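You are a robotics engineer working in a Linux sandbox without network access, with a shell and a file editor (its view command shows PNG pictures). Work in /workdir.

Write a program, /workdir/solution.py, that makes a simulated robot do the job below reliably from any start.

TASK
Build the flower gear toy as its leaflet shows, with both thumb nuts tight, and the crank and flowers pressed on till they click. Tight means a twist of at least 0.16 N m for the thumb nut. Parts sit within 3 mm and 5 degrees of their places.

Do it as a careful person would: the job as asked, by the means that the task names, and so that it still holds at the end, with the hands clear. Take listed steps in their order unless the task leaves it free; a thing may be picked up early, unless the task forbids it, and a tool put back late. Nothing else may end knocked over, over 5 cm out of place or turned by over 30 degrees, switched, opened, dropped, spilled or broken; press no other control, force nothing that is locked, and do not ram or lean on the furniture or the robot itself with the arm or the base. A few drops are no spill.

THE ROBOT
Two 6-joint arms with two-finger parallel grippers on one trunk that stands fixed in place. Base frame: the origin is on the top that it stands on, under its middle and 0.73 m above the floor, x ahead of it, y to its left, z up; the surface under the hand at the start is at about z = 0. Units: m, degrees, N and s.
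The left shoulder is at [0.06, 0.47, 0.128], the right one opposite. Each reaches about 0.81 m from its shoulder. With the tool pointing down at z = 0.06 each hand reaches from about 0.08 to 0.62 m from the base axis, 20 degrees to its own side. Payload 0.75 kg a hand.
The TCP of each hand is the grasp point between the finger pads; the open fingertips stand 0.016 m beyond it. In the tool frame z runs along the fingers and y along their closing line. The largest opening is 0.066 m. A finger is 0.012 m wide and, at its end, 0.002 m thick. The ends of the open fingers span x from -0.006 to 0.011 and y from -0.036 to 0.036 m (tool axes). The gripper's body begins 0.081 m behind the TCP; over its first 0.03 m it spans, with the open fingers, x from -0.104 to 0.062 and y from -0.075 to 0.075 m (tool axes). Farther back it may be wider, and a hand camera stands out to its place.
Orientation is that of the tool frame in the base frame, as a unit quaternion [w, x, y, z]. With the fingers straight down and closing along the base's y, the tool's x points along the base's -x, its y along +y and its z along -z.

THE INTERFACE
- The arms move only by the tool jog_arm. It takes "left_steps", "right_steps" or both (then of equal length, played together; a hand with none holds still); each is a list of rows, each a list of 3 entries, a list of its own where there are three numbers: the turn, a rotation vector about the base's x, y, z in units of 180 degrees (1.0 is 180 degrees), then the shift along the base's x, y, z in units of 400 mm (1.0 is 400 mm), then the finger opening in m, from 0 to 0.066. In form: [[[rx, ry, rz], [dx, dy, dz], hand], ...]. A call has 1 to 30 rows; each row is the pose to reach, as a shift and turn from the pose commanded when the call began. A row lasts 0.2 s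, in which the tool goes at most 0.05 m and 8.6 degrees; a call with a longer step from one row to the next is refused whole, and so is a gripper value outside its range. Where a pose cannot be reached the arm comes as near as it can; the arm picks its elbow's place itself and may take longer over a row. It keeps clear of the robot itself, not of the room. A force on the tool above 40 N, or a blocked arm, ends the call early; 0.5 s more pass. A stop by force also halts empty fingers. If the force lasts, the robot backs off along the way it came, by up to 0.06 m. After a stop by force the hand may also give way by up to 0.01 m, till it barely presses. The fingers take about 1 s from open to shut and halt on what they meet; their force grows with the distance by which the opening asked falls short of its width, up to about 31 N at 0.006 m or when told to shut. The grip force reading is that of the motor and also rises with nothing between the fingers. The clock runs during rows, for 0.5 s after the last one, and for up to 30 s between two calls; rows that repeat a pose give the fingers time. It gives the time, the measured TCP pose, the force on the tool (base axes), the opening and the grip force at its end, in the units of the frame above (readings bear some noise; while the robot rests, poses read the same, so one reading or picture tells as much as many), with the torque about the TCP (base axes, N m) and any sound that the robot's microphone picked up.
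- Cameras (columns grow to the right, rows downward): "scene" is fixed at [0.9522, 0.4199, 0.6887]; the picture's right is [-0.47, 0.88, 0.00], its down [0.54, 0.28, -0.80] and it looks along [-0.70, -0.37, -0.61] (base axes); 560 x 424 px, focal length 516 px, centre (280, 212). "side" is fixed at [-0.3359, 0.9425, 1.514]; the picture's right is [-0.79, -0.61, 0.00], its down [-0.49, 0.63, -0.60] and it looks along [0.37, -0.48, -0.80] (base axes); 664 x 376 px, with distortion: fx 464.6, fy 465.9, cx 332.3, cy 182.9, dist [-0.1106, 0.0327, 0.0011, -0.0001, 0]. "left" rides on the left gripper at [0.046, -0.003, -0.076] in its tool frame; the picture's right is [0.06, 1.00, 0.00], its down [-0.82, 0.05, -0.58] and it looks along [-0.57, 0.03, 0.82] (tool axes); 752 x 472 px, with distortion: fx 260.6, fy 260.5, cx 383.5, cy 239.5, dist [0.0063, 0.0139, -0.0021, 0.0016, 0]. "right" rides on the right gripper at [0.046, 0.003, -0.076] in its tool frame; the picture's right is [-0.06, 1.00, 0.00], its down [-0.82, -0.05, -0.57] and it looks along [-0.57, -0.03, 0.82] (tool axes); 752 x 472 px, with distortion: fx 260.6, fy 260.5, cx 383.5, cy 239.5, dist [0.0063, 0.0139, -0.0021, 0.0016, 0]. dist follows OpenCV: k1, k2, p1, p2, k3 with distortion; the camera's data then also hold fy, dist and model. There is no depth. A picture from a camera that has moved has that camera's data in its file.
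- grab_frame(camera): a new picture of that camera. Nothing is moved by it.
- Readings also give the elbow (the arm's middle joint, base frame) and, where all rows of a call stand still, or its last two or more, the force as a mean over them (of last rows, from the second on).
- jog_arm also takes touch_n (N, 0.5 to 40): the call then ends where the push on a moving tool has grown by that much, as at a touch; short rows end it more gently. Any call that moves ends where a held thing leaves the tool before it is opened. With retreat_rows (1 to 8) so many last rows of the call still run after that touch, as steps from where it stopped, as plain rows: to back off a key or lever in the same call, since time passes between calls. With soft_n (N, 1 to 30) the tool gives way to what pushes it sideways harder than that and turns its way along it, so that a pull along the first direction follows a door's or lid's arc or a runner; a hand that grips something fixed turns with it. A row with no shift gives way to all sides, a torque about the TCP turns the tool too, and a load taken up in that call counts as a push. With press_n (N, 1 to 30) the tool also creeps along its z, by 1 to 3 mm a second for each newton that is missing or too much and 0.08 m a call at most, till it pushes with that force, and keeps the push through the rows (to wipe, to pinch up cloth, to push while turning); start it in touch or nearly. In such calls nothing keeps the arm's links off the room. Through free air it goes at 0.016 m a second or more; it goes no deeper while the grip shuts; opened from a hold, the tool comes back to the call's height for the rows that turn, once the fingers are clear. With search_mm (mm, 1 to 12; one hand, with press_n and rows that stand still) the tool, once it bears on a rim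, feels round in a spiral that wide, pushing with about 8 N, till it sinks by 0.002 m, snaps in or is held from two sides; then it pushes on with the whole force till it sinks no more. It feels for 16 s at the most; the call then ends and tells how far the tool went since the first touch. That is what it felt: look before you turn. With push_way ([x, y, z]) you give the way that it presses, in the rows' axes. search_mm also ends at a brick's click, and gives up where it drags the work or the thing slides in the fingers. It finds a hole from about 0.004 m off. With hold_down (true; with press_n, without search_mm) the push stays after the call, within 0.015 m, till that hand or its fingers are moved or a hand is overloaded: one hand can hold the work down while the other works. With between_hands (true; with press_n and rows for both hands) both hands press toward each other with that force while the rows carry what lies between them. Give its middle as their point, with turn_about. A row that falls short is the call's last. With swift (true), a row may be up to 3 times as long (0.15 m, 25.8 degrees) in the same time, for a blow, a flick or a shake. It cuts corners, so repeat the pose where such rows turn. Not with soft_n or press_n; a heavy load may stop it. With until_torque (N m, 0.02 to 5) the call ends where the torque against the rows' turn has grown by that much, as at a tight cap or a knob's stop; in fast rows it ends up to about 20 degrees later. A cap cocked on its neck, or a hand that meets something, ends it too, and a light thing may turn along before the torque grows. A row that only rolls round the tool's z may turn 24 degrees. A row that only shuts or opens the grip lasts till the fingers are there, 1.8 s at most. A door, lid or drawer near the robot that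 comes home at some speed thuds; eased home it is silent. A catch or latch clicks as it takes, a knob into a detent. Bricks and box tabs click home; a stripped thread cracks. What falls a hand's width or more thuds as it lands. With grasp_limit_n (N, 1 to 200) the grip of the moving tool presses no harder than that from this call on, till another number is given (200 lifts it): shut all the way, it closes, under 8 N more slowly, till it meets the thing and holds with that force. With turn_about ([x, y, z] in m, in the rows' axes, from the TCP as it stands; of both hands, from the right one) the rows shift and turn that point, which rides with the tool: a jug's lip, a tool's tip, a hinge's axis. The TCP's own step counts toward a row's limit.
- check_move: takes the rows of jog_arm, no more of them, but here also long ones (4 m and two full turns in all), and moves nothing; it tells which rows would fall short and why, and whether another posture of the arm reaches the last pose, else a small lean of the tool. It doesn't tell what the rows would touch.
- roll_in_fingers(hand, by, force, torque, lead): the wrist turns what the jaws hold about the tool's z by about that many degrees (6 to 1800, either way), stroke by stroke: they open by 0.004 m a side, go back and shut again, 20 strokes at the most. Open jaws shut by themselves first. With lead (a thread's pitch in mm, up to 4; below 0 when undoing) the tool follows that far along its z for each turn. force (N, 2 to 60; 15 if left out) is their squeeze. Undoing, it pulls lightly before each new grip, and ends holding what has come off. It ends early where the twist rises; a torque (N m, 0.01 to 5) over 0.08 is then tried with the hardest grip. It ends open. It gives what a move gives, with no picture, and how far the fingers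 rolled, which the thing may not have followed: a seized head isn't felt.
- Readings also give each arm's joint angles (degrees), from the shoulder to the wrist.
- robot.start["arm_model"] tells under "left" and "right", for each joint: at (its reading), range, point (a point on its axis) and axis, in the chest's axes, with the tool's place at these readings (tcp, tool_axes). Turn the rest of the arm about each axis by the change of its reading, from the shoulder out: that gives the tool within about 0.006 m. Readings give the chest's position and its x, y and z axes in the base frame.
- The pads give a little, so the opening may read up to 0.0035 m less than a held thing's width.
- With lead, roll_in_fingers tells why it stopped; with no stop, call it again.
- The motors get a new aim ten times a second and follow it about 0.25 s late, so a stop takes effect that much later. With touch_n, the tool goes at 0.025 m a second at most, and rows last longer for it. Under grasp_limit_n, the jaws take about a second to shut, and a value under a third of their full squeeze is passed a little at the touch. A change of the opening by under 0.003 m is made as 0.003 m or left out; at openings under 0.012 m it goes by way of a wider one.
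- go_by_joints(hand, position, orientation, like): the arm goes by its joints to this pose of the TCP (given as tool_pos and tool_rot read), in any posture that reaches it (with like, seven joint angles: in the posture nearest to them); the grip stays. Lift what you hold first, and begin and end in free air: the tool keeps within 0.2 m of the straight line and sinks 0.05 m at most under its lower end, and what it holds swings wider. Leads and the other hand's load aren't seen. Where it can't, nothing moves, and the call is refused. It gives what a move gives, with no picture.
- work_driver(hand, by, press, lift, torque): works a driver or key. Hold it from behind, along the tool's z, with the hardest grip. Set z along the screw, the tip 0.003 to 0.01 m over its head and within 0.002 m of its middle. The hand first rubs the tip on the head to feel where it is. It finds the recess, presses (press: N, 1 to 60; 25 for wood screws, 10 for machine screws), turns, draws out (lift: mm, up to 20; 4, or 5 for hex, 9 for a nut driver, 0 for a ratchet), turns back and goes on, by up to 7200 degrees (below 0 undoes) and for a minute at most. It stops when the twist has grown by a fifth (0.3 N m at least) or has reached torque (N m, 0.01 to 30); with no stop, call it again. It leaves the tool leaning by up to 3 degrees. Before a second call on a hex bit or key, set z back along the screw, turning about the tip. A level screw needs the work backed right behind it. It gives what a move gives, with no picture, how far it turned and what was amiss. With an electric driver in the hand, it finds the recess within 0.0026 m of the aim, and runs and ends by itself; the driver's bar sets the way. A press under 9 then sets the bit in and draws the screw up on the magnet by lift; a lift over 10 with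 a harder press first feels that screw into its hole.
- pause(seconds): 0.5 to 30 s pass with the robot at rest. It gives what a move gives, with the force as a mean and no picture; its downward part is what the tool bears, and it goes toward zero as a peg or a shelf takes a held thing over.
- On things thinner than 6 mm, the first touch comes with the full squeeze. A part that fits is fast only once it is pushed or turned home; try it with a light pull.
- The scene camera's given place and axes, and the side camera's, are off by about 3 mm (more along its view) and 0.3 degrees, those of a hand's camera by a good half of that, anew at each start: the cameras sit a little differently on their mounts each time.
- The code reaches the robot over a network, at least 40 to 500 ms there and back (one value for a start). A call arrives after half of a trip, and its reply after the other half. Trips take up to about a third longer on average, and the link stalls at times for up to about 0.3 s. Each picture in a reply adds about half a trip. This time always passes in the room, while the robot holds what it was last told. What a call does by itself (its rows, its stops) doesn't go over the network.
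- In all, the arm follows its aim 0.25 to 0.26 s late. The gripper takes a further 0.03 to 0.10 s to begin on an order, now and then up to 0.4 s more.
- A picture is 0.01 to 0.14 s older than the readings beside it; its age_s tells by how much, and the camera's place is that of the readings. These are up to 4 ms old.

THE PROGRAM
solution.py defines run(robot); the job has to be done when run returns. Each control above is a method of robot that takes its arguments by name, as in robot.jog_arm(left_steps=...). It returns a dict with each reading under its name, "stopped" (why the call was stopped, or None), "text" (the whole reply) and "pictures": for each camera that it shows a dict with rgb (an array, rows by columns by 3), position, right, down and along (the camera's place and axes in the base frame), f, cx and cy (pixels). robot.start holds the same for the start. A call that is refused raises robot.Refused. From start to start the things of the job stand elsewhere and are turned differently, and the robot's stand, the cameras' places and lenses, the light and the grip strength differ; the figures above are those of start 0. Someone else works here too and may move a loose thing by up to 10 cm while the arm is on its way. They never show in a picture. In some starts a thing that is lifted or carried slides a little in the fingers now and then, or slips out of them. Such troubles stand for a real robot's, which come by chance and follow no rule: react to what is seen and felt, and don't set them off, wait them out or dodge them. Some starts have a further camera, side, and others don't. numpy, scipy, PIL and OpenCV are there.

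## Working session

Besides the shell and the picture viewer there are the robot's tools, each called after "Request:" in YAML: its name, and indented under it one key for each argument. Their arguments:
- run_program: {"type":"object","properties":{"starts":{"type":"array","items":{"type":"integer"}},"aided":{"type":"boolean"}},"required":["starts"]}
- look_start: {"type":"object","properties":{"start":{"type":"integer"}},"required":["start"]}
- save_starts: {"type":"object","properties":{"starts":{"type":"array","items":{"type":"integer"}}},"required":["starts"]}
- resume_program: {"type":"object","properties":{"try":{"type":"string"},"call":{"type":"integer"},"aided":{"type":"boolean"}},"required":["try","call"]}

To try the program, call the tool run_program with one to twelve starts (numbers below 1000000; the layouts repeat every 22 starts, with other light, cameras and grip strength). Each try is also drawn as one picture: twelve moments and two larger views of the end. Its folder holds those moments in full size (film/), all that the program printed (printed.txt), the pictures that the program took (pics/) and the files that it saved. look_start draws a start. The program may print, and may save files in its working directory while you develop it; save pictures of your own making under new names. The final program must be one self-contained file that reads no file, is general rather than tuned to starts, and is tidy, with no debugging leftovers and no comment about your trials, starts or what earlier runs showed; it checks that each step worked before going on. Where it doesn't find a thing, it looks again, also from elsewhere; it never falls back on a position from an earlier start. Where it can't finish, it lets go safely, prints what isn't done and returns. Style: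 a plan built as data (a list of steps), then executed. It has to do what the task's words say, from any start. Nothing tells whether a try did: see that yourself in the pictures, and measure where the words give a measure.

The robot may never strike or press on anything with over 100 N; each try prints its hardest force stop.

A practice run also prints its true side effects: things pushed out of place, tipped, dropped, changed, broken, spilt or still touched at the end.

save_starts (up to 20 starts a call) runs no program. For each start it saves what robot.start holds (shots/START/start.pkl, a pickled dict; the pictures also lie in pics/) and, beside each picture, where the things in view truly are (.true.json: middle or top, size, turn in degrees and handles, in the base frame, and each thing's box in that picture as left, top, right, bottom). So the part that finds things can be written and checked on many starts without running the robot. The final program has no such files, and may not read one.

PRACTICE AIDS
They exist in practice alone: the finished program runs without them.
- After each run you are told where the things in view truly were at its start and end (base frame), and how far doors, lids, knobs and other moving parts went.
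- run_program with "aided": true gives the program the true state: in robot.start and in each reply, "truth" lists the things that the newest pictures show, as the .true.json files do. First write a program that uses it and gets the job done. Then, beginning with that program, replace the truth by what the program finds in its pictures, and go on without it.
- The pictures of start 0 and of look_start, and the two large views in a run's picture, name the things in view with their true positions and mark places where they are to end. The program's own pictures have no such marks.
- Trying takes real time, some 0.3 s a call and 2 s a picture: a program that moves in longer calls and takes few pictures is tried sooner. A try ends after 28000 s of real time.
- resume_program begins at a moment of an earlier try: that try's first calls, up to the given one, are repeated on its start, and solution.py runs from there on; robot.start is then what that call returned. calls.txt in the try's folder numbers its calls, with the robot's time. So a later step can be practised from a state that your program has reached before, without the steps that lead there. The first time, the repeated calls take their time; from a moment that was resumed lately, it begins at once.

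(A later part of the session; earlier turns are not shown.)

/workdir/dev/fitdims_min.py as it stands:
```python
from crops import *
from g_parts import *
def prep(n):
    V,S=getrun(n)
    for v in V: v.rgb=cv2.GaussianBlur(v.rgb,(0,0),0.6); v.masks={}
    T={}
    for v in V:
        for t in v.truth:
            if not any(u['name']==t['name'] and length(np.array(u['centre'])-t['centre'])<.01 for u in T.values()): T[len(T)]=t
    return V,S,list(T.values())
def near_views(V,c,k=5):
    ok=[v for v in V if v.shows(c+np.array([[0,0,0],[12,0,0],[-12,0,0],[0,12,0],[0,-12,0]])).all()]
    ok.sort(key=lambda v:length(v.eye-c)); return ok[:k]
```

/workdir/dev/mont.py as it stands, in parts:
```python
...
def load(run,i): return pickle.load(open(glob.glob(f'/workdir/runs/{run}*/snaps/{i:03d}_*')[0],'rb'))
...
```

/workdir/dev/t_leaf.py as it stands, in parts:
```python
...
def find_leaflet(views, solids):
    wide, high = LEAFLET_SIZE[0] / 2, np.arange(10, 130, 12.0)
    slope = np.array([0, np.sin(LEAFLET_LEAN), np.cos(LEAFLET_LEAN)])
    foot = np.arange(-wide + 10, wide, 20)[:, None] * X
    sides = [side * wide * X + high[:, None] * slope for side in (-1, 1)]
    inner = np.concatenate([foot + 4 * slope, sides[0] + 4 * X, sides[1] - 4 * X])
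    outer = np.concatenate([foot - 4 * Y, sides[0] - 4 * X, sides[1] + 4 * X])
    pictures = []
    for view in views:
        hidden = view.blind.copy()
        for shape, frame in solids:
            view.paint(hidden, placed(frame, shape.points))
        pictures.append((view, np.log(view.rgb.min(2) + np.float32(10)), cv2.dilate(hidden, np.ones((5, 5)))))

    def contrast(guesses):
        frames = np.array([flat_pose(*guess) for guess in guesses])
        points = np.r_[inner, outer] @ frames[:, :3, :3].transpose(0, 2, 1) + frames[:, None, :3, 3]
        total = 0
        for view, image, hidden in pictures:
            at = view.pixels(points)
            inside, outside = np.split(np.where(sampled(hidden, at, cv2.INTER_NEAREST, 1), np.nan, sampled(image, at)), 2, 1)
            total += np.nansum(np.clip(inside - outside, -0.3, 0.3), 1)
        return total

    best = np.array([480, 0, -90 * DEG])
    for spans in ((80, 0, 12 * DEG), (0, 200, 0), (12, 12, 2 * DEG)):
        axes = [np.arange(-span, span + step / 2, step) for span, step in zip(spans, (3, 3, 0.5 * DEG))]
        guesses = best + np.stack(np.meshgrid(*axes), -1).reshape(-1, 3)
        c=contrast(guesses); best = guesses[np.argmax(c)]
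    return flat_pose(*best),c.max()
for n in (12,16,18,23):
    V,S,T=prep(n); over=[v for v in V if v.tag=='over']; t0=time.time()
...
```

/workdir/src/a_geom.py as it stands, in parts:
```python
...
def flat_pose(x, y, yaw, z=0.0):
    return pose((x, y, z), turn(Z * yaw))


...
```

View /workdir/tmp/a.png

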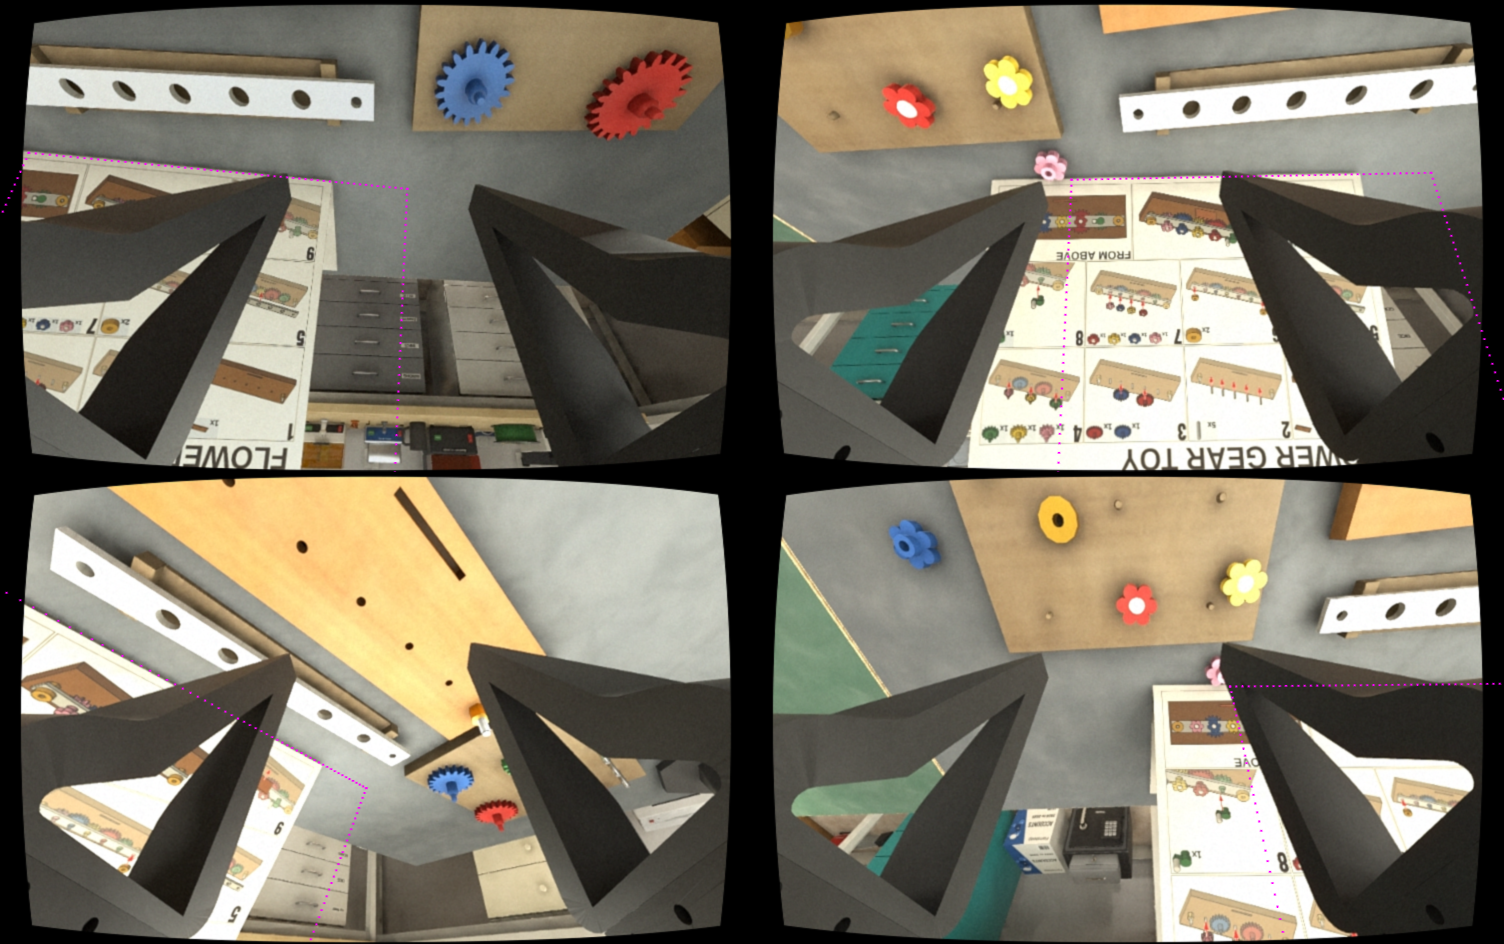

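```bash
cd /workdir/dev; python3 - <<'E'
s=open('t_leaf.py').read()
s=s.replace('''    def contrast(guesses):
        frames = np.array([flat_pose(*guess) for guess in guesses])
''','''    def contrast(frames):
''')
a=s.index("    best = np.array([480"); b=s.index("for n in (12")
s=s[:a]+'''    best = flat_pose(480, 0, -90 * DEG)
    for spans in ((0, 81, 12 * DEG), (210, 3, 0), (12, 6, 2 * DEG)):
        axes = [np.arange(-span, span + step / 2, step) for span, step in zip(spans, (3, 3, 0.5 * DEG))]
        frames = best @ np.array([flat_pose(*guess) for guess in np.stack(np.meshgrid(*axes), -1).reshape(-1, 3)])
        c=contrast(frames); best = frames[np.argmax(c)]
    return best,c.max()
'''+s[b:]
open('t_leaf.py','w').write(s)
E
python3 t_leaf.py; python3 - <<'E'
import json,glob
for s in (12,16,18,23):
    for f in glob.glob(f'/workdir/shots/{s}/pics/*.true.json'):
        for t in json.load(open(f))['things']:
            if 'leaflet' in t['name'] or 'rest' in t['name']: print(s,t['name'],t['centre'],t['size'],t['yaw'])
E
```

```text
12 [476.48  14.89] -87.49999999999997 77.22396 0.49604320526123047 None
16 [ 483.19 -110.69] -92.99999999999999 67.22347 0.4912068843841553 None
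18 [461.63  21.  ] -88.99999999999999 74.74125 0.5015826225280762 None
23 [462.29  59.98] -94.99999999999999 79.84865 0.47949790954589844 None
12 bridge rest [0.391, -0.023, 0.007] [0.248, 0.05, 0.014] -90.0
12 bridge rest [0.391, -0.023, 0.007] [0.248, 0.05, 0.014] -90.0
12 bridge rest [0.391, -0.023, 0.007] [0.248, 0.05, 0.014] -90.0
12 bridge rest [0.391, -0.023, 0.007] [0.248, 0.05, 0.014] -90.0
16 bridge rest [0.396, -0.006, 0.007] [0.248, 0.05, 0.014] -89.0
16 bridge rest [0.396, -0.006, 0.007] [0.248, 0.05, 0.014] -89.0
16 bridge rest [0.396, -0.006, 0.007] [0.248, 0.05, 0.014] -89.0
16 bridge rest [0.396, -0.006, 0.007] [0.248, 0.05, 0.014] -89.0
```

```bash
cd /workdir; python3 - <<'E'
import pickle,numpy as np,json,glob
d=pickle.load(open('shots/2/start.pkl','rb'))
print([(j.get('name'),j['range']) for j in d['arm_model']['left']['joints']] if 'joints' in d['arm_model']['left'] else d['arm_model']['left'])
out={}
for s in range(22):
    T={}
    for f in glob.glob(f'shots/{s}/pics/*.true.json'):
        for t in json.load(open(f))['things']: T[t['name']]=t
    print(s,[(n[:8],[int(round(c*1000)) for c in T[n]['centre'][:2]],int(T[n]['yaw'])) for n in('gear toy base','bridge strip','gift sign') if n in T])
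E
python3 - <<'E'
import cv2
im=cv2.imread('/workdir/shots/2/pics/000_scene.png'); cv2.imwrite('/workdir/tmp/a.png',cv2.resize(im[60:330,120:420],None,fx=3,fy=3,interpolation=cv2.INTER_CUBIC))
E
```

```text
{'at': [53.66, 25.13, 0.0, 56.79, 0.06, 99.13, 53.29], 'range': [[-175.0, 175.0], [-104.0, 70.0], [0.0, 0.0], [2.0, 178.0], [-175.0, 175.0], [-105.0, 126.0], [-175.0, 175.0]], 'point': [[0.06, 0.47, -0.048], [0.06, 0.47, 0.0], [0.06, 0.47, 0.0], [0.1675, 0.3239, 0.2463], [0.2848, 0.1644, 0.2744], [0.3435, 0.0847, 0.2885], [0.3423, 0.0862, 0.1837]], 'axis': [[0.0, 0.0, -1.0], [0.8055, 0.5926, 0.0], [0.0, 0.0, 0.0], [0.8055, 0.5926, 0.0], [-0.5868, 0.7975, -0.1404], [0.8056, 0.5925, -0.0011], [0.0118, -0.0142, 0.9998]], 'slides': [False, False, False, False, False, False, False], 'tcp': [0.3412, 0.0875, 0.0888], 'tool_axes': [[-0.9999, 0.0058, 0.0111], [0.0059, 0.9999, 0.0142], [-0.011, 0.0142, -0.9998]]}
0 [('gear toy', [283, -21], -92), ('bridge s', [403, -43], -89), ('gift sig', [235, -400], -90)]
1 [('gear toy', [284, -35], -93), ('bridge s', [394, -11], -91), ('gift sig', [242, -427], -89)]
2 [('gear toy', [280, -25], -90), ('bridge s', [400, -25], -90), ('gift sig', [235, -400], -90)]
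3 [('gear toy', [293, 41], -89), ('bridge s', [399, 29], -90), ('gift sig', [235, -350], -90)]
4 [('gear toy', [280, -25], -90), ('bridge s', [403, -43], -90), ('gift sig', [235, -400], -90)]
5 [('gear toy', [286, -20], -94), ('bridge s', [400, -25], -90), ('gift sig', [235, -400], -90)]
6 [('gear toy', [279, -13], -88), ('bridge s', [394, -13], -95), ('gift sig', [233, -397], -92)]
7 [('gear toy', [280, -33], -86), ('bridge s', [400, -25], -90), ('gift sig', [235, -400], -90)]
8 [('gear toy', [278, -40], -92), ('bridge s', [403, -41], -91), ('gift sig', [235, -400], -90)]
9 [('gear toy', [277, -37], -94), ('bridge s', [400, -25], -90), ('gift sig', [238, -400], -92)]
10 [('gear toy', [278, -36], -94), ('bridge s', [400, -25], -90), ('gift sig', [235, -400], -90)]
11 [('gear toy', [281, -26], -87), ('bridge s', [401, -44], -94), ('gift sig', [223, -405], -87)]
12 [('gear toy', [280, -25], -90), ('bridge s', [391, -23], -90), ('gift sig', [235, -400], -90)]
13 [('gear toy', [288, -33], -94), ('bridge s', [400, -45], -89), ('gift sig', [235, -400], -90)]
14 [('gear toy', [275, -22], -89), ('bridge s', [398, -27], -93), ('gift sig', [238, -408], -89)]
15 [('gear toy', [275, 29], -90), ('bridge s', [394, 42], -93), ('gift sig', [235, -350], -90)]
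16 [('gear toy', [276, -11], -87), ('bridge s', [396, -6], -89), ('gift sig', [235, -400], -90)]
17 [('gear toy', [289, -18], -91), ('bridge s', [392, -12], -89), ('gift sig', [235, -400], -90)]
18 [('gear toy', [275, -12], -92), ('bridge s', [401, -42], -84), ('gift sig', [230, -417], -90)]
19 [('gear toy', [289, -24], -92), ('bridge s', [399, -36], -90), ('gift sig', [240, -402], -90)]
20 [('gear toy', [284, -20], -87), ('bridge s', [394, -19], -91), ('gift sig', [235, -400], -90)]
21 [('gear toy', [280, -25], -90), ('bridge s', [393, -29], -94), ('gift sig', [235, -400], -90)]
```

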